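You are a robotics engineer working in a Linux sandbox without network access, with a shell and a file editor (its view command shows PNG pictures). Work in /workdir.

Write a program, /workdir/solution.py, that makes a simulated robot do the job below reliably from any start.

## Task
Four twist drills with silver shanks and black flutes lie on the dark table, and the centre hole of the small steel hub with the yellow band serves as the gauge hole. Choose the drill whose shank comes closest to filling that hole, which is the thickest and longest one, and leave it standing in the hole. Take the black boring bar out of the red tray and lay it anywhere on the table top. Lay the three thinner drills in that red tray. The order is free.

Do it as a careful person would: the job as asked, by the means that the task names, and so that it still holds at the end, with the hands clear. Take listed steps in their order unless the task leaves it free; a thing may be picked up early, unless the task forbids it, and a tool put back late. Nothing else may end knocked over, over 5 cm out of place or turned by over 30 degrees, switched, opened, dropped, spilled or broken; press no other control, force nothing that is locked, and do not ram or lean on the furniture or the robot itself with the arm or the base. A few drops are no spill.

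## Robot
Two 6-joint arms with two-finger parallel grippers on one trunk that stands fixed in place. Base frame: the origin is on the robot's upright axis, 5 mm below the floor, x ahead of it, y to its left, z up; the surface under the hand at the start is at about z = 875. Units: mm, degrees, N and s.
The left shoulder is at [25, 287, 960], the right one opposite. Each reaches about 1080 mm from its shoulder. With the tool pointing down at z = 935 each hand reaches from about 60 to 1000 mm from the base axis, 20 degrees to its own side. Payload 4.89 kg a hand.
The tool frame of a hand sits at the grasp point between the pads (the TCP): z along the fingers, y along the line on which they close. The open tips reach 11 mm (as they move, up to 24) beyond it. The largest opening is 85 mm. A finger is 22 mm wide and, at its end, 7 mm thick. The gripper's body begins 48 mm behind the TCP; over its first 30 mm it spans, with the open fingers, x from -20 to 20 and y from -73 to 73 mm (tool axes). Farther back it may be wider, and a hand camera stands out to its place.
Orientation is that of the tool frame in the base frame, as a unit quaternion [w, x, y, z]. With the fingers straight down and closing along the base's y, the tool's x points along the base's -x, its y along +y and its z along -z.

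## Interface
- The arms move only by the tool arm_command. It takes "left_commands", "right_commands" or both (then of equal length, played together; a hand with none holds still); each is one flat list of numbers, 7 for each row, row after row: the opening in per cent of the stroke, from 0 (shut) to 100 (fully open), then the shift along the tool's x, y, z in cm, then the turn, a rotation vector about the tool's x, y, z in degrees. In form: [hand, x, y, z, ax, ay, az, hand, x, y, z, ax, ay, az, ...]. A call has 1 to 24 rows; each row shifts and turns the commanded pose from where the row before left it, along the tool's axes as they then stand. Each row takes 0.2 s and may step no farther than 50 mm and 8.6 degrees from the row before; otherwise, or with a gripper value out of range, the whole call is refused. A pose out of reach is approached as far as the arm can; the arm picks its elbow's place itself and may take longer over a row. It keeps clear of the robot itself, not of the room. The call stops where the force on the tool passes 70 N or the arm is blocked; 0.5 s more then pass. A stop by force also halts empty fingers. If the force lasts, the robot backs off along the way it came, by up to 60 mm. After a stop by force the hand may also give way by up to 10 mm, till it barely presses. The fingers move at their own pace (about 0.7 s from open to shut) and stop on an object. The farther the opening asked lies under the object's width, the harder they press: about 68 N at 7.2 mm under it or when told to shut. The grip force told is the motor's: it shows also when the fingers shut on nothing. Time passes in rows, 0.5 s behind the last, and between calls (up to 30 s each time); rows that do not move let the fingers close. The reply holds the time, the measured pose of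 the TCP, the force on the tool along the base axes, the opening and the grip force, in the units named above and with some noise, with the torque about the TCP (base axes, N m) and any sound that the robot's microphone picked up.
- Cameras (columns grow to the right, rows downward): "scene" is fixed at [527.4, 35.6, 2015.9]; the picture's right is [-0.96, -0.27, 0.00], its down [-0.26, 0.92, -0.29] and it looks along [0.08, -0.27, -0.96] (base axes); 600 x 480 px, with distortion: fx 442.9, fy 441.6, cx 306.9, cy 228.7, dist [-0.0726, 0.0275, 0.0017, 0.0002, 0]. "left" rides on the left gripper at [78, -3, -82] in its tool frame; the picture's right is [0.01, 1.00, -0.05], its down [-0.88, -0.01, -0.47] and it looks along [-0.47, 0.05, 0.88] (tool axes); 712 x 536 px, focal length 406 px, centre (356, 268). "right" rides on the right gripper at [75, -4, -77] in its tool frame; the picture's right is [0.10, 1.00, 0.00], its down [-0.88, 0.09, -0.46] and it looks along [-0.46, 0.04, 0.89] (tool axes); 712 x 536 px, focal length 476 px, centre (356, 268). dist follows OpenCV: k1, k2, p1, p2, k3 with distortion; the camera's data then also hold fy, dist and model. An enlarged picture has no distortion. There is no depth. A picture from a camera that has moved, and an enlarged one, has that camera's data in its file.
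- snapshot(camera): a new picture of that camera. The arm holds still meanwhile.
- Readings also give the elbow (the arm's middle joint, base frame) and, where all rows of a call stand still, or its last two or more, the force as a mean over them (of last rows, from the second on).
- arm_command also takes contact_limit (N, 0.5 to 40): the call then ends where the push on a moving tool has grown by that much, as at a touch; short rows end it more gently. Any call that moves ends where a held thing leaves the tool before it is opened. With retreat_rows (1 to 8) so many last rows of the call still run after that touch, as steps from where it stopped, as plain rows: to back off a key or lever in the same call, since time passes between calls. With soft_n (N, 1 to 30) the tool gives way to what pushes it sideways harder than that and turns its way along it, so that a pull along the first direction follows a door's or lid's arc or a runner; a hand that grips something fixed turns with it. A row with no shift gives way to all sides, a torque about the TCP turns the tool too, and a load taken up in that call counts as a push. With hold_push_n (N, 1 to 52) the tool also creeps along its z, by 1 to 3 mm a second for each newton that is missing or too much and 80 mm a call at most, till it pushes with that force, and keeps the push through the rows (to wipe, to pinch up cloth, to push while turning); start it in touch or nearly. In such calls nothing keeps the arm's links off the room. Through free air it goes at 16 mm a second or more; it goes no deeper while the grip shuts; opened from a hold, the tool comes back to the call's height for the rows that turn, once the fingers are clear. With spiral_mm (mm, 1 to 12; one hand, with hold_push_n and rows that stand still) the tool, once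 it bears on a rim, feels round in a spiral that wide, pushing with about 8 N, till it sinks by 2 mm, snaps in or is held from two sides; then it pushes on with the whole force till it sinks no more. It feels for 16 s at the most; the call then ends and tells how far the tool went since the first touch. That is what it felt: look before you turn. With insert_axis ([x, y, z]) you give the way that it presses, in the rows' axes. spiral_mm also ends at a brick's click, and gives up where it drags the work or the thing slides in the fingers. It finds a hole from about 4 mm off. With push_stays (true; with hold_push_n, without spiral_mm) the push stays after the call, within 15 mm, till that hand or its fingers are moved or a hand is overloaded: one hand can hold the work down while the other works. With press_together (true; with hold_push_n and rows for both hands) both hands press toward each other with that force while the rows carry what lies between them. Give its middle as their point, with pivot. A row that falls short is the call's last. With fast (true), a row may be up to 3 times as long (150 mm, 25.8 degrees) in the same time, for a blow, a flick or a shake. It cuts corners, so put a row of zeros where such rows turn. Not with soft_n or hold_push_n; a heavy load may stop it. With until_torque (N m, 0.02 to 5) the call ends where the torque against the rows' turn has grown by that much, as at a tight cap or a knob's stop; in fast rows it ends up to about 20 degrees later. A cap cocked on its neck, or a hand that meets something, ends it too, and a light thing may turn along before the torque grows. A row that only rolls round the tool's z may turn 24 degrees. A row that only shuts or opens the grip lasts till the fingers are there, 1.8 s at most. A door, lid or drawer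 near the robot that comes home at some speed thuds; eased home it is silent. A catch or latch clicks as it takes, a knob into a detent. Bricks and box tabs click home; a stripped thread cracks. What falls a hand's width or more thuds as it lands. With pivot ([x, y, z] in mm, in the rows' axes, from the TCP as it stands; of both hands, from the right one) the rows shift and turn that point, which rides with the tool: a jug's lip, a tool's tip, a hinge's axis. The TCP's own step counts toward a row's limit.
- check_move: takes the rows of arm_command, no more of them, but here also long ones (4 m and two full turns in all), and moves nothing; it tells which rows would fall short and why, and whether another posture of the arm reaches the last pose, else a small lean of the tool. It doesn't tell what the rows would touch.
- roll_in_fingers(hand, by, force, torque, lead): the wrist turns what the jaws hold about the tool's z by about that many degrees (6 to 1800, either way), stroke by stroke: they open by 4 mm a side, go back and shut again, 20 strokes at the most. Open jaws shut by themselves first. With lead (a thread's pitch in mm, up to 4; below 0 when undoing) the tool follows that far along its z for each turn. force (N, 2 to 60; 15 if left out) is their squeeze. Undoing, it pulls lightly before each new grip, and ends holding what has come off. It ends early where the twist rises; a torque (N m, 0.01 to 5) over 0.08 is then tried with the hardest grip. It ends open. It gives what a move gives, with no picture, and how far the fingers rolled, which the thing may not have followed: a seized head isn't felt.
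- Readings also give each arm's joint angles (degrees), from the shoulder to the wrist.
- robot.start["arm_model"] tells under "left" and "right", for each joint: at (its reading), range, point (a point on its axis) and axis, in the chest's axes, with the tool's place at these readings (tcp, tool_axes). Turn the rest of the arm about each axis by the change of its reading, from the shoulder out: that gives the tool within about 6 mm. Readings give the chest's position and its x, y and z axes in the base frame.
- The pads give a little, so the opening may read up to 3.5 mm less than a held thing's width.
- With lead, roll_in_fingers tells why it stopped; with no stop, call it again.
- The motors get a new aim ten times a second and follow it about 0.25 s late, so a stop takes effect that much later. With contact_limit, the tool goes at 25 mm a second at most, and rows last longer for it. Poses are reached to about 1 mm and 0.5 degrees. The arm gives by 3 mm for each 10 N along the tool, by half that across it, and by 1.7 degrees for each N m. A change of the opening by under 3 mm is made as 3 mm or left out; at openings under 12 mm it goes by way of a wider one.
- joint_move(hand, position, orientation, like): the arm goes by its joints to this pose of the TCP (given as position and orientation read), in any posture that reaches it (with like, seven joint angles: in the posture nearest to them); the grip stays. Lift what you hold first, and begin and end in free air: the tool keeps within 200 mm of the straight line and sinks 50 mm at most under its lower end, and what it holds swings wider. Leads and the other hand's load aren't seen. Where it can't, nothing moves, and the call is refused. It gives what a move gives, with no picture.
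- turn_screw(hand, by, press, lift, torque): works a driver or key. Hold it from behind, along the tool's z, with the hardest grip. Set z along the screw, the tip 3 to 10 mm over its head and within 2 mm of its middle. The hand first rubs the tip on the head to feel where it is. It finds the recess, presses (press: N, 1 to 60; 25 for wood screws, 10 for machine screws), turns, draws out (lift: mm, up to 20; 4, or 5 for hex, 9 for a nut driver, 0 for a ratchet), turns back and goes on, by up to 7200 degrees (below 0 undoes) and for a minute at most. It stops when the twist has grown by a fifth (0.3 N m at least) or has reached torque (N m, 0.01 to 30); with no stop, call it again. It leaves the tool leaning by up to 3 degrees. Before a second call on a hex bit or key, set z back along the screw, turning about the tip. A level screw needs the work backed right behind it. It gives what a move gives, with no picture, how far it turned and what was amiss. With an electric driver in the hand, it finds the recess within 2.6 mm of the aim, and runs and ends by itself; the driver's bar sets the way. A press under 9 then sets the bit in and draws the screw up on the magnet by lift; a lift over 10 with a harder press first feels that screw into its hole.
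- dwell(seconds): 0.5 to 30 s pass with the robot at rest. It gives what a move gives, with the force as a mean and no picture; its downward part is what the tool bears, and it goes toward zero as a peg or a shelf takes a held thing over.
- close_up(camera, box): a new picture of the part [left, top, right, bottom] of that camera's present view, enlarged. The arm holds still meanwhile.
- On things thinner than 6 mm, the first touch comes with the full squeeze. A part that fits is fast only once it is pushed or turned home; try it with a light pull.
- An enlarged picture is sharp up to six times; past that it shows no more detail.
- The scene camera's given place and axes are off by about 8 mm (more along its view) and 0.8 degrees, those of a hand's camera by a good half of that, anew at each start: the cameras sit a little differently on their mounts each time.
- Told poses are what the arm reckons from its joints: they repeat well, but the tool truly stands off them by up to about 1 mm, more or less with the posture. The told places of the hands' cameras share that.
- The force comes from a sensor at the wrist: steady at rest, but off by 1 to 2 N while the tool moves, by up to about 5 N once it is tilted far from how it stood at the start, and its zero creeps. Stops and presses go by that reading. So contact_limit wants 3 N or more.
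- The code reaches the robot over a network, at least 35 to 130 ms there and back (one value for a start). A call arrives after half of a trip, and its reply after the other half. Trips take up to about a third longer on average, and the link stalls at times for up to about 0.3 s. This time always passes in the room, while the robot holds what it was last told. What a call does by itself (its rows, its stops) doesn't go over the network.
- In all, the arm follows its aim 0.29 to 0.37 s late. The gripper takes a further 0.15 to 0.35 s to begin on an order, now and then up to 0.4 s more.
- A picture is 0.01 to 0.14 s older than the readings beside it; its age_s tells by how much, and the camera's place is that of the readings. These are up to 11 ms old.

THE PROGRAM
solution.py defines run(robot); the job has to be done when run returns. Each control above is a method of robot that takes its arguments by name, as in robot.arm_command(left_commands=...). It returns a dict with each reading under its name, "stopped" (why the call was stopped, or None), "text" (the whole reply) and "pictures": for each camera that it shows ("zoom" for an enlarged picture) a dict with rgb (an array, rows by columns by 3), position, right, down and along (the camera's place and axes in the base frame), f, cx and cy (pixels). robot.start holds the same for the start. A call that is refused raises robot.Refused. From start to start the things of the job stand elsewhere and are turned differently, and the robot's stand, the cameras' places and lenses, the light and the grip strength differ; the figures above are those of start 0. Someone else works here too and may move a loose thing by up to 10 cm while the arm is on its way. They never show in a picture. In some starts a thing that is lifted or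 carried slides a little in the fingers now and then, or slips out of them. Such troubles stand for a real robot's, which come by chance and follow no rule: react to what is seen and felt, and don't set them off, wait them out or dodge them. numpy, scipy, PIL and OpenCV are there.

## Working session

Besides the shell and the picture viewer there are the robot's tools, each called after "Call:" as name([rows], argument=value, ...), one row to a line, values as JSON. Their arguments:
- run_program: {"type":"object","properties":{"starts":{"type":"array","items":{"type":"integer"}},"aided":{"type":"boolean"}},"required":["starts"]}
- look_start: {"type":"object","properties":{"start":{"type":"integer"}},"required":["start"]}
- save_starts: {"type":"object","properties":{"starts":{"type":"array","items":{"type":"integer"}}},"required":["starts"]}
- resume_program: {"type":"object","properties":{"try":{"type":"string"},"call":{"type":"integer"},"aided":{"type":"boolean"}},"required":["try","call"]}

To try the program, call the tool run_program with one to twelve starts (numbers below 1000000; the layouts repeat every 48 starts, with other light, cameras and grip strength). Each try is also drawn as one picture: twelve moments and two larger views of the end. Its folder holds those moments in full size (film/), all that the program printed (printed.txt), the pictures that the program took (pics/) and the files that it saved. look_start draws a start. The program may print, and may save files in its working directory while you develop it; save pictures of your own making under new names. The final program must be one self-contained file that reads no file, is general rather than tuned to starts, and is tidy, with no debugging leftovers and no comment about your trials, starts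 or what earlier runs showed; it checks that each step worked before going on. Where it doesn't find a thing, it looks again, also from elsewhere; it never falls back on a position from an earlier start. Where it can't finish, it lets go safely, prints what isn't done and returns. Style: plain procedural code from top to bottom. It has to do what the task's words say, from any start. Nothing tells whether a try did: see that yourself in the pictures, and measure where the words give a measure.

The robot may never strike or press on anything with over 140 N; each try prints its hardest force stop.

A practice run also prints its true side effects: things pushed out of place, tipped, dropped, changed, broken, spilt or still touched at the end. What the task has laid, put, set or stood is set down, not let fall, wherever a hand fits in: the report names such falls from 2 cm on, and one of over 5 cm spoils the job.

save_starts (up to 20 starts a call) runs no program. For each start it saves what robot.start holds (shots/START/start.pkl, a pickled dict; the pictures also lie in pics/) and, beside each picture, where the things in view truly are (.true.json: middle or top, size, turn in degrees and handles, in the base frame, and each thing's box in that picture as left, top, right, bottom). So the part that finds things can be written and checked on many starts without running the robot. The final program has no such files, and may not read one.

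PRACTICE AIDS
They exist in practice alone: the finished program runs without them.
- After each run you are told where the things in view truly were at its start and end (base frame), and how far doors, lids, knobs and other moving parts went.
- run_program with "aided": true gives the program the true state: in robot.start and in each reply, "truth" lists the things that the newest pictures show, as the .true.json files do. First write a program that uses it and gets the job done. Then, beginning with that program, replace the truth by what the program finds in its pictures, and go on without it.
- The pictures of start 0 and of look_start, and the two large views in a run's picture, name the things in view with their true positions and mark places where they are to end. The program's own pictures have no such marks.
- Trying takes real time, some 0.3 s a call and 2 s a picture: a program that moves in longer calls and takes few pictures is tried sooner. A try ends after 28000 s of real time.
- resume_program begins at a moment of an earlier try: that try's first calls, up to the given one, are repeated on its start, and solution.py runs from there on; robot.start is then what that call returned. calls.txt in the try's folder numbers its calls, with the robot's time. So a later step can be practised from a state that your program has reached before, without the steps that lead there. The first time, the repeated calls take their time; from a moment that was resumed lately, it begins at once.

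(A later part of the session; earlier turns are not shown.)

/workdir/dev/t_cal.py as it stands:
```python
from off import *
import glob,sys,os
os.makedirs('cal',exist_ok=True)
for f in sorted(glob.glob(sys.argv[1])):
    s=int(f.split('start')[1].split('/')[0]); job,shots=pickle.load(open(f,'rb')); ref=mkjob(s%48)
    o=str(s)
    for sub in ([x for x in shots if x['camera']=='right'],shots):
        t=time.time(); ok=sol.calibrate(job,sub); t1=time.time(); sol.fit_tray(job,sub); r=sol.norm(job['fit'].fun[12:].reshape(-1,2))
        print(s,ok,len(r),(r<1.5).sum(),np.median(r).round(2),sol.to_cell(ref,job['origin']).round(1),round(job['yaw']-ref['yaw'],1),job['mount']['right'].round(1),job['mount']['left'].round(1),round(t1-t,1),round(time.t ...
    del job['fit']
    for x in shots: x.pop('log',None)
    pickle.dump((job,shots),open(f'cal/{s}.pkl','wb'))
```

Call:
run_program(starts=[42,139,18,14,12,46,22,29,27,109], aided=true)

```text
start 42: the program ran to its end; ended at 26 s after 14 calls; force stops 0; side effects: none; picture: runs/008_start42/film.png
truly, at the start (base frame, mm): boring bar middle [390.0, 602.0, 965.0], turned -1.0 degrees; bay 7 table top [738.0, 337.0, 870.0], turned -89.0 degrees; twist drill middle [291.0, 428.0, 875.0], turned -79.0 degrees; red tool tray top [470.0, 603.0, 955.0], turned 1.0 degrees; twist drill middle [375.0, 504.0, 874.0], turned -109.0 degrees; twist drill middle [452.0, 522.0, 873.0], turned -78.0 degrees; twist drill middle [567.0, 497.0, 877.0], turned -21.0 degrees; hub bore top [373.0, 250.0, 880.0], turned -19.0 degrees; leak master hub middle [373.0, 250.0, 892.0], turned -41.0 degrees; red tool tray middle [470.0, 603.0, 965.0], turned 1.0 degrees; job card middle [369.0, 683.0, 1420.0],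 turned 1.0 degrees
truly, at the end (base frame, mm): boring bar middle [390.0, 602.0, 965.0], turned -1.0 degrees; bay 7 table top [738.0, 337.0, 870.0], turned -89.0 degrees; twist drill middle [291.0, 428.0, 875.0], turned -79.0 degrees; red tool tray top [470.0, 603.0, 955.0], turned 1.0 degrees; twist drill middle [375.0, 504.0, 874.0], turned -109.0 degrees; twist drill middle [452.0, 522.0, 873.0], turned -78.0 degrees; twist drill middle [567.0, 497.0, 877.0], turned -21.0 degrees; hub bore top [373.0, 250.0, 880.0], turned -19.0 degrees; red tool tray middle [470.0, 603.0, 965.0], turned 1.0 degrees; job card middle [369.0, 683.0, 1420.0], turned 1.0 degrees
left False [ -75.6   19.7  -13.7   20.3    8.4 -104.5] 25.6 43
left False [-58.2  39.3 -36.9  -6.7   2.7 -58.4] 25.6 52
left False [ -80.5   26.5  -31.5   -2.7  -19.4 -170.9] 25.6 62
left False [ -50.7   20.1  -17.9   -2.4  -10.6 -140.2] 25.6 71
left False [ -78.1   -3.4   -5.1   -7.1  -19.5 -168.3] 25.6 81
left False [ -71.2   -5.9    5.   -12.    12.2 -207.4] 25.6 91

start 139: the program ran to its end; ended at 46 s after 25 calls; force stops 0; side effects: none; picture: runs/008_start139/film.png
truly, at the start (base frame, mm): boring bar middle [681.0, -312.0, 968.0], turned -89.0 degrees; twist drill middle [441.0, -246.0, 879.0], turned -117.0 degrees; red tool tray top [685.0, -392.0, 958.0], turned -87.0 degrees; twist drill middle [637.0, -287.0, 878.0], turned 166.0 degrees; twist drill middle [664.0, -358.0, 877.0], turned -166.0 degrees; twist drill middle [587.0, -417.0, 881.0], turned -2.0 degrees; hub bore top [415.0, -362.0, 883.0], turned 164.0 degrees; red tool tray middle [685.0, -392.0, 968.0], turned -87.0 degrees; carrier casting middle [599.0, -711.0, 896.0], turned -46.0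 degrees; leak master hub middle [415.0, -362.0, 896.0], turned 141.0 degrees
truly, at the end (base frame, mm): boring bar middle [681.0, -312.0, 968.0], turned -89.0 degrees; bay 7 table top [427.0, -669.0, 874.0], turned -177.0 degrees; twist drill middle [441.0, -246.0, 879.0], turned -117.0 degrees; red tool tray top [685.0, -392.0, 958.0], turned -87.0 degrees; twist drill middle [637.0, -287.0, 878.0], turned 166.0 degrees; twist drill middle [587.0, -417.0, 881.0], turned -2.0 degrees; hub bore top [415.0, -362.0, 883.0], turned 164.0 degrees; leak master hub middle [415.0, -362.0, 896.0], turned 141.0 degrees; red tool tray middle [685.0, -392.0, 968.0], turned -87.0 degrees; carrier casting middle [599.0, -711.0, 896.0], turned -46.0 degrees

start 18: the program ran to its end; ended at 42 s after 25 calls; force stops 0; side effects: none; picture: runs/008_start18/film.png
truly, at the start (base frame, mm): boring bar middle [722.0, 173.0, 967.0], turned -51.0 degrees; bay 7 table top [742.0, -264.0, 872.0], turned -139.0 degrees; twist drill middle [594.0, 201.0, 878.0], turned -172.0 degrees; red tool tray top [774.0, 113.0, 957.0], turned -49.0 degrees; twist drill middle [629.0, 137.0, 877.0], turned -140.0 degrees; twist drill middle [732.0, 104.0, 876.0], turned -124.0 degrees; twist drill middle [767.0, -69.0, 880.0], turned 178.0 degrees; hub bore top [497.0, 119.0, 882.0], turned 166.0 degrees; leak master hub middle [497.0, 119.0, 895.0], turned 143.0 degrees; red tool tray middle [774.0, 113.0, 967.0], turned -49.0 degrees; job card middle [770.0, 241.0, 1422.0], turned -49.0 degrees
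truly, at the end (base frame, mm): boring bar middle [722.0, 173.0, 967.0], turned -51.0 degrees; bay 7 table top [742.0, -264.0, 872.0], turned -139.0 degrees; twist drill middle [594.0, 201.0, 878.0], turned -172.0 degrees; red tool tray top [774.0, 113.0, 957.0], turned -49.0 degrees; twist drill middle [629.0, 137.0, 877.0], turned -140.0 degrees; twist drill middle [732.0, 104.0, 876.0], turned -124.0 degrees; twist drill middle [767.0, -69.0, 880.0], turned 178.0 degrees; carrier casting middle [935.0, -261.0, 894.0], turned -36.0 degrees; red tool tray middle [774.0, 113.0, 967.0], turned -49.0 degrees

start 14: the program ran to its end; ended at 43 s after 25 calls; force stops 0; side effects: none; picture: runs/008_start14/film.png
truly, at the start (base frame, mm): boring bar middle [706.0, -252.0, 956.0], turned -85.0 degrees; bay 7 table top [477.0, -626.0, 861.0], turned -173.0 degrees; twist drill middle [628.0, -161.0, 867.0], turned 176.0 degrees; red tool tray top [715.0, -332.0, 946.0], turned -83.0 degrees; twist drill middle [544.0, -268.0, 866.0], turned -66.0 degrees; twist drill middle [676.0, -324.0, 865.0], turned 169.0 degrees; twist drill middle [510.0, -410.0, 869.0], turned 113.0 degrees; hub bore top [437.0, -255.0, 871.0], turned 47.0 degrees; red tool tray middle [715.0, -332.0, 956.0], turned -83.0 degrees; leak master hub middle [437.0, -255.0, 884.0], turned 25.0 degrees; carrier casting middle [563.0, -703.0, 883.0], turned -59.0 degrees; job card middle [784.0, -223.0, 1411.0], turned -83.0 degrees
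truly, at the end (base frame, mm): boring bar middle [706.0, -252.0, 956.0], turned -85.0 degrees; bay 7 table top [477.0, -626.0, 861.0], turned -173.0 degrees; twist drill middle [628.0, -161.0, 867.0], turned 176.0 degrees; red tool tray top [715.0, -332.0, 946.0], turned -83.0 degrees; twist drill middle [544.0, -268.0, 866.0], turned -66.0 degrees; twist drill middle [676.0, -324.0, 865.0], turned 169.0 degrees; twist drill middle [510.0, -410.0, 869.0], turned 113.0 degrees; hub bore top [437.0, -255.0, 871.0], turned 47.0 degrees; leak master hub middle [437.0, -255.0, 884.0], turned 25.0 degrees; red tool tray middle [715.0, -332.0, 956.0], turned -83.0 degrees; carrier casting middle [563.0, -703.0, 883.0], turned -59.0 degrees

start 12: the program ran to its end; ended at 42 s after 25 calls; force stops 0; side effects: none; picture: runs/008_start12/film.png
truly, at the start (base frame, mm): boring bar middle [740.0, 141.0, 969.0], turned -50.0 degrees; bay 7 table top [770.0, -296.0, 874.0], turned -138.0 degrees; twist drill middle [586.0, 131.0, 880.0], turned 32.0 degrees; red tool tray top [794.0, 82.0, 959.0], turned -48.0 degrees; twist drill middle [663.0, 113.0, 879.0], turned 77.0 degrees; twist drill middle [732.0, 69.0, 878.0], turned -141.0 degrees; twist drill middle [786.0, -50.0, 882.0], turned 134.0 degrees; hub bore top [698.0, -173.0, 884.0], turned 57.0 degrees; leak master hub middle [698.0, -173.0, 897.0], turned 34.0 degrees; job card middle [787.0, 210.0, 1424.0], turned -48.0 degrees; red tool tray middle [794.0, 82.0, 969.0], turned -48.0 degrees
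truly, at the end (base frame, mm): boring bar middle [740.0, 141.0, 969.0], turned -50.0 degrees; bay 7 table top [770.0, -296.0, 874.0], turned -138.0 degrees; twist drill middle [586.0, 131.0, 880.0], turned 32.0 degrees; twist drill middle [786.0, -50.0, 882.0], turned 134.0 degrees; hub bore top [698.0, -173.0, 884.0], turned 57.0 degrees; leak master hub middle [698.0, -173.0, 897.0], turned 34.0 degrees; carrier casting middle [929.0, -234.0, 894.0], turned 6.0 degrees; red tool tray middle [794.0, 82.0, 969.0], turned -48.0 degrees

start 46: the program ran to its end; ended at 44 s after 25 calls; force stops 0; side effects: none; picture: runs/008_start46/film.png
truly, at the start (base frame, mm): boring bar middle [696.0, 254.0, 971.0], turned -44.0 degrees; bay 7 table top [772.0, -177.0, 876.0], turned -132.0 degrees; twist drill middle [449.0, 128.0, 881.0], turned -123.0 degrees; red tool tray top [755.0, 201.0, 961.0], turned -42.0 degrees; twist drill middle [620.0, 128.0, 880.0], turned 152.0 degrees; twist drill middle [691.0, 163.0, 879.0], turned -37.0 degrees; twist drill middle [645.0, 20.0, 883.0], turned -147.0 degrees; hub bore top [477.0, -4.0, 886.0], turned 178.0 degrees; leak master hub middle [477.0, -4.0, 898.0], turned 156.0 degrees; red tool tray middle [755.0, 201.0, 971.0], turned -42.0 degrees; job card middle [735.0, 328.0, 1426.0], turned -42.0 degrees; carrier casting middle [867.0, -209.0, 895.0], turned -13.0 degrees
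truly, at the end (base frame, mm): boring bar middle [696.0, 254.0, 971.0], turned -44.0 degrees; bay 7 table top [772.0, -177.0, 876.0], turned -132.0 degrees; twist drill middle [449.0, 128.0, 881.0], turned -123.0 degrees; red tool tray top [755.0, 201.0, 961.0], turned -42.0 degrees; twist drill middle [691.0, 163.0, 879.0], turned -37.0 degrees; twist drill middle [645.0, 20.0, 883.0], turned -147.0 degrees; hub bore top [477.0, -4.0, 886.0], turned 178.0 degrees; carrier casting middle [867.0, -209.0, 895.0], turned -13.0 degrees; leak master hub middle [477.0, -4.0, 898.0], turned 156.0 degrees; red tool tray middle [755.0, 201.0, 971.0], turned -42.0 degrees
truly, parts that move: mill 6 main switch turns from 0 (shut) to 90 (open) degrees: 90 at the start, 90 to 90 on the way, 90 at the end

start 22: the program ran to its end; ended at 46 s after 25 calls; force stops 0; side effects: none; picture: runs/008_start22/film.png
truly, at the start (base frame, mm): boring bar middle [712.0, 127.0, 968.0], turned -47.0 degrees; bay 7 table top [768.0, -308.0, 874.0], turned -135.0 degrees; twist drill middle [489.0, 48.0, 879.0], turned -92.0 degrees; red tool tray top [769.0, 71.0, 958.0], turned -45.0 degrees; twist drill middle [601.0, 120.0, 878.0], turned 165.0 degrees; twist drill middle [666.0, 36.0, 877.0], turned -80.0 degrees; twist drill middle [715.0, -34.0, 881.0], turned 27.0 degrees; hub bore top [808.0, -119.0, 883.0], turned -162.0 degrees; job card middle [755.0, 199.0, 1423.0], turned -45.0 degrees; red tool tray middle [769.0, 71.0, 968.0], turned -45.0 degrees; leak master hub middle [808.0, -119.0, 896.0], turned 175.0 degrees
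truly, at the end (base frame, mm): boring bar middle [712.0, 127.0, 968.0], turned -47.0 degrees; bay 7 table top [768.0, -308.0, 874.0], turned -135.0 degrees; twist drill middle [489.0, 48.0, 879.0], turned -92.0 degrees; twist drill middle [601.0, 120.0, 878.0], turned 165.0 degrees; twist drill middle [666.0, 36.0, 877.0], turned -80.0 degrees; hub bore top [808.0, -119.0, 883.0], turned -162.0 degrees; leak master hub middle [808.0, -119.0, 896.0], turned 175.0 degrees; carrier casting middle [908.0, -315.0, 896.0], turned -62.0 degrees; red tool tray middle [769.0, 71.0, 968.0], turned -45.0 degrees

start 29: the program ran to its end; ended at 43 s after 26 calls; force stops 0; side effects: none; picture: runs/008_start29/film.png
truly, at the start (base frame, mm): boring bar middle [723.0, 253.0, 964.0], turned -42.0 degrees; bay 7 table top [812.0, -176.0, 869.0], turned -130.0 degrees; twist drill middle [504.0, 105.0, 875.0], turned 167.0 degrees; red tool tray top [784.0, 201.0, 954.0], turned -40.0 degrees; twist drill middle [676.0, 142.0, 874.0], turned -169.0 degrees; twist drill middle [715.0, 60.0, 873.0], turned 77.0 degrees; twist drill middle [738.0, -209.0, 877.0], turned -35.0 degrees; hub bore top [821.0, -95.0, 879.0], turned 144.0 degrees; job card middle [761.0, 328.0, 1419.0], turned -40.0 degrees; red tool tray middle [784.0, 201.0, 964.0], turned -40.0 degrees
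truly, at the end (base frame, mm): boring bar middle [723.0, 253.0, 964.0], turned -42.0 degrees; bay 7 table top [812.0, -176.0, 869.0], turned -130.0 degrees; twist drill middle [504.0, 105.0, 875.0], turned 167.0 degrees; red tool tray top [784.0, 201.0, 954.0], turned -40.0 degrees; twist drill middle [715.0, 60.0, 873.0], turned 77.0 degrees; twist drill middle [738.0, -209.0, 877.0], turned -35.0 degrees; hub bore top [821.0, -95.0, 879.0], turned 144.0 degrees; leak master hub middle [821.0, -95.0, 892.0], turned 122.0 degrees; carrier casting middle [891.0, -342.0, 891.0], turned -58.0 degrees; red tool tray middle [784.0, 201.0, 964.0], turned -40.0 degrees

start 27: the program ran to its end; ended at 44 s after 25 calls; force stops 0; side effects: none; picture: runs/008_start27/film.png
truly, at the start (base frame, mm): boring bar middle [830.0, 132.0, 975.0], turned -50.0 degrees; bay 7 table top [860.0, -305.0, 880.0], turned -138.0 degrees; twist drill middle [584.0, -12.0, 885.0], turned -86.0 degrees; red tool tray top [883.0, 72.0, 965.0], turned -48.0 degrees; twist drill middle [708.0, 62.0, 885.0], turned 58.0 degrees; twist drill middle [804.0, 32.0, 884.0], turned -66.0 degrees; twist drill middle [862.0, -127.0, 887.0], turned 44.0 degrees; hub bore top [658.0, -141.0, 890.0], turned 15.0 degrees; leak master hub middle [658.0, -141.0, 902.0], turned -7.0 degrees; red tool tray middle [883.0, 72.0, 975.0], turned -48.0 degrees; job card middle [877.0, 201.0, 1430.0], turned -48.0 degrees
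truly, at the end (base frame, mm): boring bar middle [830.0, 132.0, 975.0], turned -50.0 degrees; bay 7 table top [860.0, -305.0, 880.0], turned -138.0 degrees; twist drill middle [584.0, -12.0, 885.0], turned -86.0 degrees; red tool tray top [883.0, 72.0, 965.0], turned -48.0 degrees; twist drill middle [708.0, 62.0, 885.0], turned 58.0 degrees; twist drill middle [804.0, 32.0, 884.0], turned -66.0 degrees; twist drill middle [862.0, -127.0, 887.0], turned 44.0 degrees; hub bore top [658.0, -141.0, 890.0], turned 15.0 degrees; leak master hub middle [658.0, -141.0, 902.0], turned -7.0 degrees; carrier casting middle [948.0, -399.0, 899.0], turned -34.0 degrees; red tool tray middle [883.0, 72.0, 975.0], turned -48.0 degrees

start 109: the program ran to its end; ended at 54 s after 27 calls; force stops 0; side effects: none; picture: runs/008_start109/film.png
truly, at the start (base frame, mm): boring bar middle [356.0, 648.0, 967.0], turned 2.0 degrees; bay 7 table top [720.0, 405.0, 872.0], turned -86.0 degrees; twist drill middle [250.0, 513.0, 877.0], turned 96.0 degrees; red tool tray top [436.0, 654.0, 957.0], turned 4.0 degrees; twist drill middle [338.0, 494.0, 876.0], turned 51.0 degrees; twist drill middle [428.0, 572.0, 875.0], turned -102.0 degrees; twist drill middle [594.0, 405.0, 879.0], turned -120.0 degrees; hub bore top [365.0, 305.0, 882.0], turned -75.0 degrees; job card middle [330.0, 728.0, 1422.0], turned 4.0 degrees; leak master hub middle [365.0, 305.0, 894.0], turned -97.0 degrees; red tool tray middle [436.0, 654.0, 967.0], turned 4.0 degrees
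truly, at the end (base frame, mm): boring bar middle [356.0, 648.0, 967.0], turned 2.0 degrees; bay 7 table top [720.0, 405.0, 872.0], turned -86.0 degrees; twist drill middle [250.0, 513.0, 877.0], turned 96.0 degrees; red tool tray top [436.0, 654.0, 957.0], turned 4.0 degrees; twist drill middle [338.0, 494.0, 876.0], turned 51.0 degrees; twist drill middle [428.0, 572.0, 875.0], turned -102.0 degrees; twist drill middle [594.0, 405.0, 879.0], turned -120.0 degrees; hub bore top [365.0, 305.0, 882.0], turned -75.0 degrees; carrier casting middle [783.0, 383.0, 894.0], turned -37.0 degrees; leak master hub middle [365.0, 305.0, 894.0], turned -97.0 degrees; red tool tray middle [436.0, 654.0, 967.0], turned 4.0 degrees; carrier casting middle [1048.0, 346.0, 894.0], turned -87.0 degrees
```

```bash
cd /workdir/dev; python3 t_cal.py '../runs/008*/survey.pkl'; ls ../runs
```

```text
109 True 348 308 0.47 [ 0.4  1.2 -0.8] -0.2 [ 0.7 -0.9  3.9  0.1 -0.2 -0.6] [-0.  0.  0.  0. -0. -0.] 1.2 1.7
109 True 1947 1735 0.45 [ 0.4  0.7 -0.9] -0.0 [ 0.7 -0.9  3.8  0.1 -0.2 -0.6] [-0.8  3.1  0.6  0.3  0.5 -0.2] 4.5 3.4
12 True 427 385 0.26 [-0.4  0.1  0.4] -0.1 [ 0.8 -1.3 -4.7  0.1 -0.2  0.7] [-0.  0.  0.  0.  0. -0.] 1.3 1.7
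12 True 2063 1806 0.38 [-0.7 -0.1  0.4] -0.1 [ 0.9 -1.5 -4.7  0.1 -0.2  0.7] [-7.9 -0.7  0.5  0.6  0.4 -0. ] 5.2 3.5
139 True 317 281 0.31 [ 1.6 -0.3 -0.7] -0.2 [ 0.4  0.4  5.9  0.2 -0.  -0.3] [-0.  0.  0. -0. -0.  0.] 1.2 1.7
139 True 2300 1966 0.51 [ 1.  -0.3  0.5] 0.0 [ 0.2  1.8  4.9  0.3 -0.  -0.3] [ 1.   0.1 11.4 -0.4  0.2  0. ] 5.0 3.4
14 True 439 381 0.32 [ 1.2 -0.3  0. ] -0.1 [-1.4  3.6  2.   0.3 -0.1 -0.3] [-0. -0.  0.  0.  0. -0.] 1.3 1.7
14 True 2569 2273 0.53 [ 0.9 -0.3  0.6] -0.1 [-1.7  4.   1.3  0.3 -0.1 -0.3] [-2.2 -0.7 -4.9  0.  -0.1  0.4] 4.8 3.4
18 True 470 431 0.31 [1.  0.4 0.9] -0.1 [ 5.2 -0.8  0.7  0.1  0.2 -0. ] [-0. -0. -0. -0.  0.  0.] 1.2 1.6
18 True 2062 1900 0.32 [1.  0.2 1. ] -0.1 [ 5.2 -0.9  0.7  0.1  0.2 -0. ] [ 2.5  2.   3.   0.2  0.3 -0.4] 4.3 3.3
22 True 482 436 0.3 [0.7 0.1 0.3] -0.2 [ 0.5 -5.2 -4.2  0.2  0.1 -0.1] [-0.  0.  0.  0.  0. -0.] 1.3 1.7
22 True 1886 1681 0.46 [1.3 0.1 0.4] -0.2 [ 0.7 -5.2 -4.2  0.2  0.1 -0.1] [ 1.5  0.9 -5.8  0.1  0.3  0.4] 4.7 3.5
27 True 329 291 0.43 [1.5 1.2 0.7] -0.0 [ 2.8  2.   0.5 -0.3 -0.1  0.5] [ 0.  0. -0. -0.  0. -0.] 1.2 1.9
27 True 1794 1609 0.42 [1.8 0.9 1.1] -0.1 [ 3.   2.1  0.2 -0.3 -0.1  0.5] [ 0.6 -0.1 -0.4  0.   0.2  0.2] 4.8 3.5
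29 True 449 394 0.31 [ 0.2  0.6 -0.7] -0.2 [ 5.8 -0.5  5.5 -0.3 -0.4 -0.1] [ 0. -0. -0. -0.  0.  0.] 1.2 1.7
29 True 2054 1821 0.58 [ 0.2  0.6 -0.1] -0.2 [ 5.7  0.3  5.1 -0.2 -0.4 -0.1] [ 3.7 -0.7 -3.4  0.2 -0.2  0.3] 4.7 3.4
42 True 453 425 0.28 [0.5 1.9 0.5] -0.1 [-2.6 -1.1  5.7  0.1 -0.1  0.4] [-0.  0. -0.  0.  0.  0.] 1.2 1.6
42 True 446 416 0.29 [0.5 1.9 0.5] -0.1 [-2.6 -1.2  5.7  0.1 -0.1  0.4] [-0. -0. -0. -0. -0.  0.] 1.0 1.6
46 True 454 396 0.57 [-0.   0.6 -0.9] -0.1 [ 5.6  3.6 -1.4 -0.2 -0.   0.4] [ 0.  0. -0.  0. -0. -0.] 1.3 1.7
46 True 1974 1682 0.7 [ 0.6  0.3 -0.1] -0.1 [ 5.2  4.2 -1.9 -0.2 -0.   0.4] [ 0.5 -0.1 -1.5  0.3 -0.1 -0.4] 4.6 3.4
004_start43
005_start43
007_start13
007_start3
007_start33
007_start43
008_start109
008_start12
008_start139
008_start14
008_start18
008_start22
008_start27
008_start29
008_start42
008_start46
```

```bash
cd /workdir; ls; ls dev dev/parts dev/cal; cat dev/build.sh; cat dev/parts/10_head.py dev/parts/20_geometry.py
```

```text
dev
pics
runs
shots
solution.py
start0
view
dev:
base0.py
build.sh
cal
collect1.py
feas.py
mont.py
off.py
parts
sol.py
stats.py
t_cal.py
t_cal2.py
t_tray.py
vis.py

dev/cal:
109.pkl
12.pkl
13.pkl
139.pkl
14.pkl
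18.pkl
22.pkl
27.pkl
29.pkl
3.pkl
33.pkl
42.pkl
43.pkl
46.pkl

dev/parts:
10_head.py
20_geometry.py
30_motion.py
40_camera.py
45_calib.py
60_grasp.py
#!/bin/bash
# usage: build.sh [extra files...]  -> /workdir/solution.py ; also dev/sol.py for offline tests
cd /workdir/dev
cat parts/*.py > sol.py
cat parts/*.py "$@" > ../solution.py
"""Stand the thickest drill in the hub, lay the boring bar on the table and the other drills in the tray.

Everything is reckoned in the cell frame, which is found from the red tray: its origin lies on the
table top under the tray's middle, x runs along the tray, y points at the fence and z up.
Units are mm, degrees and N. The dict `job` carries the robot and all that is known about the cell.
"""
import itertools

import cv2
import numpy as np
from scipy.optimize import least_squares
from scipy.sparse.csgraph import dijkstra
from scipy.spatial.transform import Rotation

HANDS = ("right", "left")
UP = np.array([0.0, 0.0, 1.0])
STROKE = 85.0
PAD_HALF = 11.0
PAD_THICKNESS = 7.0
ROUGH_TABLE_Z = 872.0

# The furniture, as boxes (low corner, high corner) about the tray.
TRAY_HALF = np.array([195.0, 70.0])
TRAY_BOTTOM, TRAY_FLOOR, TRAY_RIM = 81.0, 85.0, 109.0
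TABLE = ((-228, -485, -900), (745, 100, 0))
SURFACES = np.array([TABLE, ((-195, -70, TRAY_BOTTOM), (195, 70, TRAY_FLOOR))], float)
WALLS = np.array([
    ((-195, -70, TRAY_BOTTOM), (195, -66, TRAY_RIM)),  # tray, front and back
    ((-195, 66, TRAY_BOTTOM), (195, 70, TRAY_RIM)),
    ((-195, -70, TRAY_BOTTOM), (-191, 70, TRAY_RIM)),  # tray, ends
    ((191, -70, TRAY_BOTTOM), (195, 70, TRAY_RIM)),
    ((-207, -42, 101), (-195, 42, TRAY_RIM)),          # tray, handles
    ((195, -42, 101), (207, 42, TRAY_RIM)),
    ((-148, -78, 76), (-128, 75, TRAY_BOTTOM)),        # arms under the tray
    ((112, -78, 76), (148, 75, TRAY_BOTTOM)),
    ((-232, 73, 0), (-190, 106, 770)),                 # fence: post, mesh and top rail
    ((-232, 79, 0), (745, 95, 770)),
    ((-232, 73, 690), (745, 106, 770)),
    ((600, -600, 0), (2000, 2000, 2000)),              # milling machine
], float)
BEAM = np.array([(-70, -540, 700), (170, 540, 805)], float)  # carries the arms; base frame

# The loose things: length and thickness of each rod, and the round parts' measures.
RODS = {"thin drill": (100.0, 6.5), "second drill": (112.0, 8.5), "third drill": (124.0, 10.5),
        "thick drill": (148.0, 14.0), "boring bar": (192.0, 19.2)}
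DRILLS = tuple(RODS)[:4]
GAUGE, BAR = tuple(RODS)[3:]
SHANK_SHARE = 0.38
FLANGE_RADIUS, FLANGE_TOP = 35.0, 10.0
NECK_RADIUS, HUB_TOP = 20.0, 45.0
BORE_RADIUS, BORE_FLOOR = 10.0, 10.0
CASTING_RADIUS, CASTING_BORE, CASTING_TOP = 95.0, 52.0, 43.0


# ---------------------------------------------------------------- geometry and kinematics

def norm(vectors):
    return np.linalg.norm(vectors, axis=-1)


def unit(vectors):
    return vectors / np.maximum(norm(vectors), 1e-9)[..., None]


def dot(a, b):
    return np.sum(a * b, axis=-1)


def wrapped(angle):
    return (angle + 180.0) % 360.0 - 180.0


def level(heading):
    """The level unit vector at a heading."""
    angle = np.radians(heading)
    return np.stack([np.cos(angle), np.sin(angle), np.zeros_like(angle)], axis=-1)


def heading_of(vector):
    return np.degrees(np.arctan2(vector[..., 1], vector[..., 0]))


def combinations(*choices):
    """All combinations of the choices, as one column for each."""
    return [grid.ravel().astype(float) for grid in np.meshgrid(*choices, indexing="ij")]


def tool_axes(heading, tilt=0.0, roll=0.0):
    """The tool's axes with its camera facing `heading` and its fingers swung that way by `tilt`."""
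    angles = np.stack(np.broadcast_arrays(heading, roll, 180.0 - tilt), axis=-1)
    return Rotation.from_euler("ZXY", angles, degrees=True).as_matrix()


def cell_axes(job):
    return np.column_stack([level(job["yaw"]), level(job["yaw"] + 90.0), UP])


def to_cell(job, points):
    return (np.asarray(points, float) - job["origin"]) @ cell_axes(job)


def to_base(job, points):
    return points @ cell_axes(job).T + job["origin"]


def tool_pose(job, hand):
    w, x, y, z = job["reading"][hand + "_orientation"]
    axes = Rotation.from_quat([x, y, z, w]).as_matrix()
    return to_cell(job, job["reading"][hand + "_position"]), cell_axes(job).T @ axes


def joints_now(job, hand):
    return np.delete(np.array(job["reading"][hand + "_joint angles"], float), 2)


def other_hand(hand):
    return HANDS[1 - HANDS.index(hand)]


def arm_measures(start, hand):
    """Link lengths from the arm's model, and joint ranges that stay off singular postures."""
    model = start["arm_model"][hand]
    point, across = np.array(model["point"]), np.array(model["axis"][1])
    limits = np.delete(np.array(model["range"], float), 2, axis=0) + (4.0, -4.0)
    limits[2], limits[4] = (14.0, 150.0), (25.0, 155.0)
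    return {"side": 1.0 if hand == "left" else -1.0, "limits": limits,
            "root": point[0] + start["chest position"],
            "shoulder": (point[1] - point[0]) @ across, "elbow": (point[3] - point[0]) @ across,
            "offset": (point[5] - point[0]) @ across,
            "upper": norm(np.cross(point[3] - point[1], across)), "fore": norm(point[4] - point[3]),
            "wrist": abs((point[6] - point[5]) @ model["axis"][5]),
            "tool": abs((model["tcp"] - point[5]) @ model["axis"][6])}


def forward(job, hand, joints):
    """For rows of joint angles: the TCP, the tool's axes and the links as (from, to, radius)."""
    arm = job["arms"][hand]
    side, q = arm["side"], np.radians(joints)
    swing = -side * joints[:, 0] - job["yaw"]
    ahead, across = level(swing), level(swing + 90.0)
    pitch = q[:, 1] + q[:, 2] - q[:, 3]
    upper, fore, wrist, down = (np.sin(a)[:, None] * ahead + np.cos(a)[:, None] * UP
                                for a in (q[:, 1], q[:, 1] + q[:, 2], pitch + np.pi / 2, pitch + np.pi))
    root = to_cell(job, arm["root"]) + 0.0 * ahead
    elbow = root + arm["upper"] * upper
    knee = elbow + arm["fore"] * fore
    centre = knee + arm["offset"] * across + arm["wrist"] * wrist
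    z = np.sin(q[:, 4:5]) * down - side * np.cos(q[:, 4:5]) * across
    x = -np.cos(q[:, 5:]) * wrist + side * np.sin(q[:, 5:]) * np.cross(z, wrist)
    inward = -side * across
    links = [(root - 110 * UP, root + 10 * UP, 64),
             (root, root + (arm["shoulder"] * across + 15 * inward), 64),
             (root + arm["shoulder"] * across, elbow + arm["shoulder"] * across, 56),
             (elbow + (arm["shoulder"] * across + 15 * inward), elbow + 15 * inward, 64),
             (elbow + arm["elbow"] * across, knee + arm["elbow"] * across, 46),
             (knee - 18 * inward, knee + arm["offset"] * across, 45),
             (centre - (arm["wrist"] + 18) * wrist, centre, 45),
             (centre - 22 * z, centre + 100 * z, 43)]
    return centre + arm["tool"] * z, np.stack([x, np.cross(z, x), z], axis=-1), links


def inverse(job, hand, tcp, axes):
    """Joint angles (elbow up) for rows of tool poses; NaN where a pose is out of reach."""
    arm = job["arms"][hand]
    side, x, z = arm["side"], axes[..., 0], axes[..., 2]
    centre = np.atleast_2d(tcp - arm["tool"] * z - to_cell(job, arm["root"]))
    with np.errstate(invalid="ignore"):
        swing = heading_of(centre) - np.degrees(np.arcsin(arm["offset"] / norm(centre[:, :2])))
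        ahead, across = level(swing), level(swing + 90.0)
        wrist = unit(np.cross(z, across))
        knee = centre - arm["wrist"] * wrist
        out, high = dot(knee, ahead), knee[:, 2]
        bend = np.arccos((out ** 2 + high ** 2 - arm["upper"] ** 2 - arm["fore"] ** 2)
                         / (2 * arm["upper"] * arm["fore"]))
    lean = np.arctan2(out, high) - np.arctan2(arm["fore"] * np.sin(bend),
                                              arm["upper"] + arm["fore"] * np.cos(bend))
    nod = (lean + bend + np.pi - np.arctan2(dot(wrist, ahead), wrist[:, 2])) % (2 * np.pi) - np.pi / 2
    sway = np.arctan2(dot(z, np.cross(across, wrist)), -side * dot(z, across))
    spin = np.arctan2(side * dot(x, np.cross(z, wrist)), -dot(x, wrist))
    rest = np.degrees([lean, bend, nod, sway, spin])
    return np.column_stack([wrapped(-side * (swing + job["yaw"])), *rest])


def tip_reach(opening):
    """How far the finger tips stand beyond the TCP; they swing on links 57.5 mm long."""
    return np.sqrt(57.5 ** 2 - (opening / 2 - 5.5) ** 2) - 33.0


# ---------------------------------------------------------------- clearance

def finger_balls(opening):
    """Balls (x, y, z, radius) that fill the fingers, in the tool frame; the twelve of the pads first."""
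    half, tip = opening / 2, tip_reach(opening)
    balls = [(x, half + 3.5, tip - back, 4.5) for x in (-7, 7) for back in (4.5, 14)]
    balls += [(0, half + 6, tip - back, 7) for back in (14, 26)]
    balls += [(x, half + 3.5, tip - 28, 6) for x in (-6, 6)]
    balls += [(x, half + 7, tip - 46, 8) for x in (-12, 12)]
    balls += [(x, half / 2 + 10, tip - 66, 11) for x in (-9, 9)]
    balls += list(np.linspace((0, half + 25, tip - 51, 9), (0, 57 + 0.08 * opening, -68 - 0.22 * opening, 9), 5))
    return np.array([np.multiply(ball, (1, side, 1, 1)) for ball in balls for side in (1, -1)])


def hand_balls(opening):
    body = [(0, y, -68, 20) for y in (-24, 0, 24)] + [(0, y, -82, 16) for y in (-40, 40)]
    body += [(0, y, -110, 39) for y in (-6, 6)]
    body += [(-44, y, z, 15) for y in (-12, 12) for z in (-92, -112)]
    camera = [(85, 0, -94, 27), (52, 0, -114, 16)]
    return np.vstack([finger_balls(opening), body, camera])


def rod_ends(name, rod):
    return rod["centre"] + np.outer((-0.5, 0.5), RODS[name][0] * rod["axis"])


def rod_balls(name, rod):
    radius = RODS[name][1] / 2
    ends = rod_ends(name, rod) + np.outer((0.6, -0.6), radius * rod["axis"])
    return np.column_stack([np.linspace(*ends, 13), np.full(13, radius)])


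def link_balls(links):
    """Centres (postures, balls, 3) and radii of balls along the links."""
    centres, radii = [], []
    for first, last, radius in links:
        count = int(np.nanmax(norm(last - first)) / radius) + 2
        centres.append(np.linspace(first, last, count, axis=1))
        radii += [radius] * count
    return np.concatenate(centres, axis=1), np.array(radii, float)


def box_distance(points, box):
    gaps = [np.maximum(box[0][k] - points[..., k], points[..., k] - box[1][k]) for k in range(3)]
    return np.sqrt(sum(np.maximum(gap, 0.0) ** 2 for gap in gaps))


def post_distance(points, centre, radius, top):
    aside = np.hypot(points[..., 0] - centre[0], points[..., 1] - centre[1]) - radius
    return np.hypot(np.maximum(aside, 0.0), np.maximum(points[..., 2] - top, 0.0))


def segment_distance(points, first, last):
    along = last - first
    share = np.clip(dot(points - first, along) / dot(along, along), 0.0, 1.0)
    return norm(points - first - share[..., None] * along)


def things_distance(job, points, ignore=None):
    """The distance from points to the nearest loose thing."""
    gaps = [np.full(points.shape[:-1], 1e3)]
    gaps += [post_distance(points, centre, CASTING_RADIUS + 4, CASTING_TOP) for centre in job["castings"]]
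    if job["hub"] is not None and ignore != "hub":
        gaps.append(post_distance(points, job["hub"], FLANGE_RADIUS, FLANGE_TOP))
        gaps.append(post_distance(points, job["hub"], NECK_RADIUS + 2, HUB_TOP))
    gaps += [segment_distance(points, *rod_ends(name, rod)) - RODS[name][1] / 2
             for name, rod in job["rods"].items() if name != ignore]
    return np.min(gaps, axis=0)


def sound_postures(job, hand, joints):
    """Which rows of joint angles are in range and keep the wrist well ahead of the shoulder's axis."""
    arm = job["arms"][hand]
    q = np.radians(joints)
    ahead = (arm["upper"] * np.sin(q[:, 1]) + arm["fore"] * np.sin(q[:, 1] + q[:, 2])
             + arm["wrist"] * np.cos(q[:, 1] + q[:, 2] - q[:, 3]))
    return np.all((joints >= arm["limits"][:, 0]) & (joints <= arm["limits"][:, 1]), axis=1) & (ahead > 110)


def clearance(job, hand, joints, opening, load=None, landing=False, ignore=None):
    """The room that each posture leaves round the arm, its hand and its load; below 0 if it won't do.

    In `landing`, the pads and the load may meet the table top and the tray's floor.
    """
    room = np.full(len(joints), -99.0)
    sound = sound_postures(job, hand, joints)
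    if not sound.any():
        return room
    tcp, axes, links = forward(job, hand, joints[sound])
    balls, lowest = hand_balls(opening), 12
    if load is not None:
        balls, lowest = np.vstack([rod_balls(load["name"], load), balls]), 25
    arm_centres, arm_radii = link_balls(links[2:])
    centres = np.concatenate([tcp[:, None] + balls[:, :3] @ axes.transpose(0, 2, 1), arm_centres], axis=1)
    radii = np.concatenate([balls[:, 3], arm_radii + 6.0])

    gap = np.min([box_distance(centres, box) for box in SURFACES], axis=0)
    if landing:
        gap[:, :lowest] = 1e3
    gap = np.min([gap, things_distance(job, centres, ignore)] + [box_distance(centres, box) for box in WALLS], axis=0)
    gap -= job["doubt"]

    other = other_hand(hand)
    far_tcp, far_axes, far_links = forward(job, other, joints_now(job, other)[None])
    far_links.append((far_tcp - 30 * far_axes[..., 2], far_tcp - 90 * far_axes[..., 2], 95))
    mast = (to_cell(job, [[0, 0, 800]]), to_cell(job, [[0, 0, 2000]]), 50)
    for first, last, radius in far_links + [mast]:
        gap = np.minimum(gap, segment_distance(centres, first[0], last[0]) - radius - 20)
    own = slice(0, len(balls))
    gap[:, own] = np.minimum(gap[:, own], box_distance(to_base(job, centres[:, own]), BEAM) - 15)
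    for first, last, radius in links[:3] + links[4:5]:
        near = segment_distance(centres[:, own], first[:, None], last[:, None]) - radius - 12
        gap[:, own] = np.minimum(gap[:, own], near)
    wrist_centres, wrist_radii = link_balls(links[5:])
    wrist_gap = np.min([segment_distance(wrist_centres, first[:, None], last[:, None]) - radius - 12
                        for first, last, radius in links[:3]], axis=0)
    room[sound] = np.minimum(np.min(gap - radii, axis=1), np.min(wrist_gap - wrist_radii, axis=1))
    return room


# ---------------------------------------------------------------- paths

JOINT_LEVERS = np.array([11.0, 11.0, 8.0, 5.0, 5.0, 2.0])  # rough travel of the hand, mm a degree
DRAWN_IN = (-38.0, 100.0, 62.0, 90.0)  # second to fifth joint, with the hand close to the shoulder


def joint_line(first, last, step):
    return np.linspace(first, last, int(norm((last - first) * JOINT_LEVERS) / step) + 2)


def table_margin(points):
    """How far points lie inside the table's outline."""
    low, high = np.array(TABLE)[:, :2]
    return np.min(np.minimum(points[..., :2] - low, high - points[..., :2]), axis=-1)


def way_points(job, hand, ends, count, spread):
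    """Postures to pass by: random ones round the way, and for a wide search the arm drawn in."""
    rng = job["rng"]
    share = np.clip(rng.uniform(-0.3, 1.3, (count, 1)), 0.0, 1.0)
    between = ends[0] + share * (ends[1] - ends[0])
    tcp, axes, _ = forward(job, hand, between)
    shift = rng.normal(0.0, 40.0 * spread, (count, 3)) + (0.0, -25.0, 45.0)
    found = [inverse(job, hand, tcp + shift, axes), between + rng.normal(0.0, 12.0 * spread, (count, 6))]
    if spread > 1.0:
        found.append([(swing, *DRAWN_IN, ends[:, 5].mean()) for swing in range(-135, 50, 15)])
        found.append([end + (swing, 0, 0, 0, 0, 0) for end in ends for swing in (-40, -25, -10, 10, 25, 40)])
    return np.vstack(found)


def path_room(job, hand, joints, opening):
    """For each posture: its clearance, and how far inside the table's outline it keeps a load."""
    load = job["load"][hand]
    inside = np.full(len(joints), 1e3)
    if load is not None:
        tcp, axes, _ = forward(job, hand, joints)
        inside = table_margin(tcp + axes @ load["centre"])
    return np.column_stack([clearance(job, hand, joints, opening, load), inside])


def passable(job, hand, joints, opening, ends, room_at_ends):
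    """Which postures have room enough; near a tight end of the path, less is asked."""
    away = norm((joints[:, None] - ends) * JOINT_LEVERS)
    eased = np.min(room_at_ends - (1.5, 12.0) + 0.06 * away[..., None], axis=1)
    return np.all(path_room(job, hand, joints, opening) >= np.minimum(eased, (18.0, 60.0)), axis=1)


def plan_path(job, hand, goal, opening):
    """Postures that lead from the present one to `goal` through free air, or None."""
    ends = np.array([np.clip(joints_now(job, hand), *job["arms"][hand]["limits"].T), goal])
    terms = (opening, ends, np.maximum(path_room(job, hand, ends, opening), (-60.0, -1e3)))
    for count, spread in ((0, 0.0), (40, 1.0), (30, 1.6), (120, 2.2), (250, 3.5)):
        nodes = ends
        if count:
            extra = way_points(job, hand, ends, count, spread)
            nodes = np.vstack([ends, extra[passable(job, hand, extra, *terms)]])
        cost = norm((nodes[:, None] - nodes) * JOINT_LEVERS) + 60.0
        checked = set()
        for _ in range(8 * count + 1):
            before = dijkstra(cost, indices=1, return_predecessors=True)[1]
            if before[0] < 0:
                break
            route = [0]
            while route[-1] != 1:
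                route.append(before[route[-1]])
            for a, b in sorted(set(itertools.pairwise(route)) - checked):
                line = joint_line(nodes[a], nodes[b], 14.0)
                if not all(passable(job, hand, part, *terms).all() for part in (line[::7], line)):
                    cost[a, b] = cost[b, a] = 0.0
                    break
                checked.add((a, b))
            else:
                return nodes[route]
    return None
```

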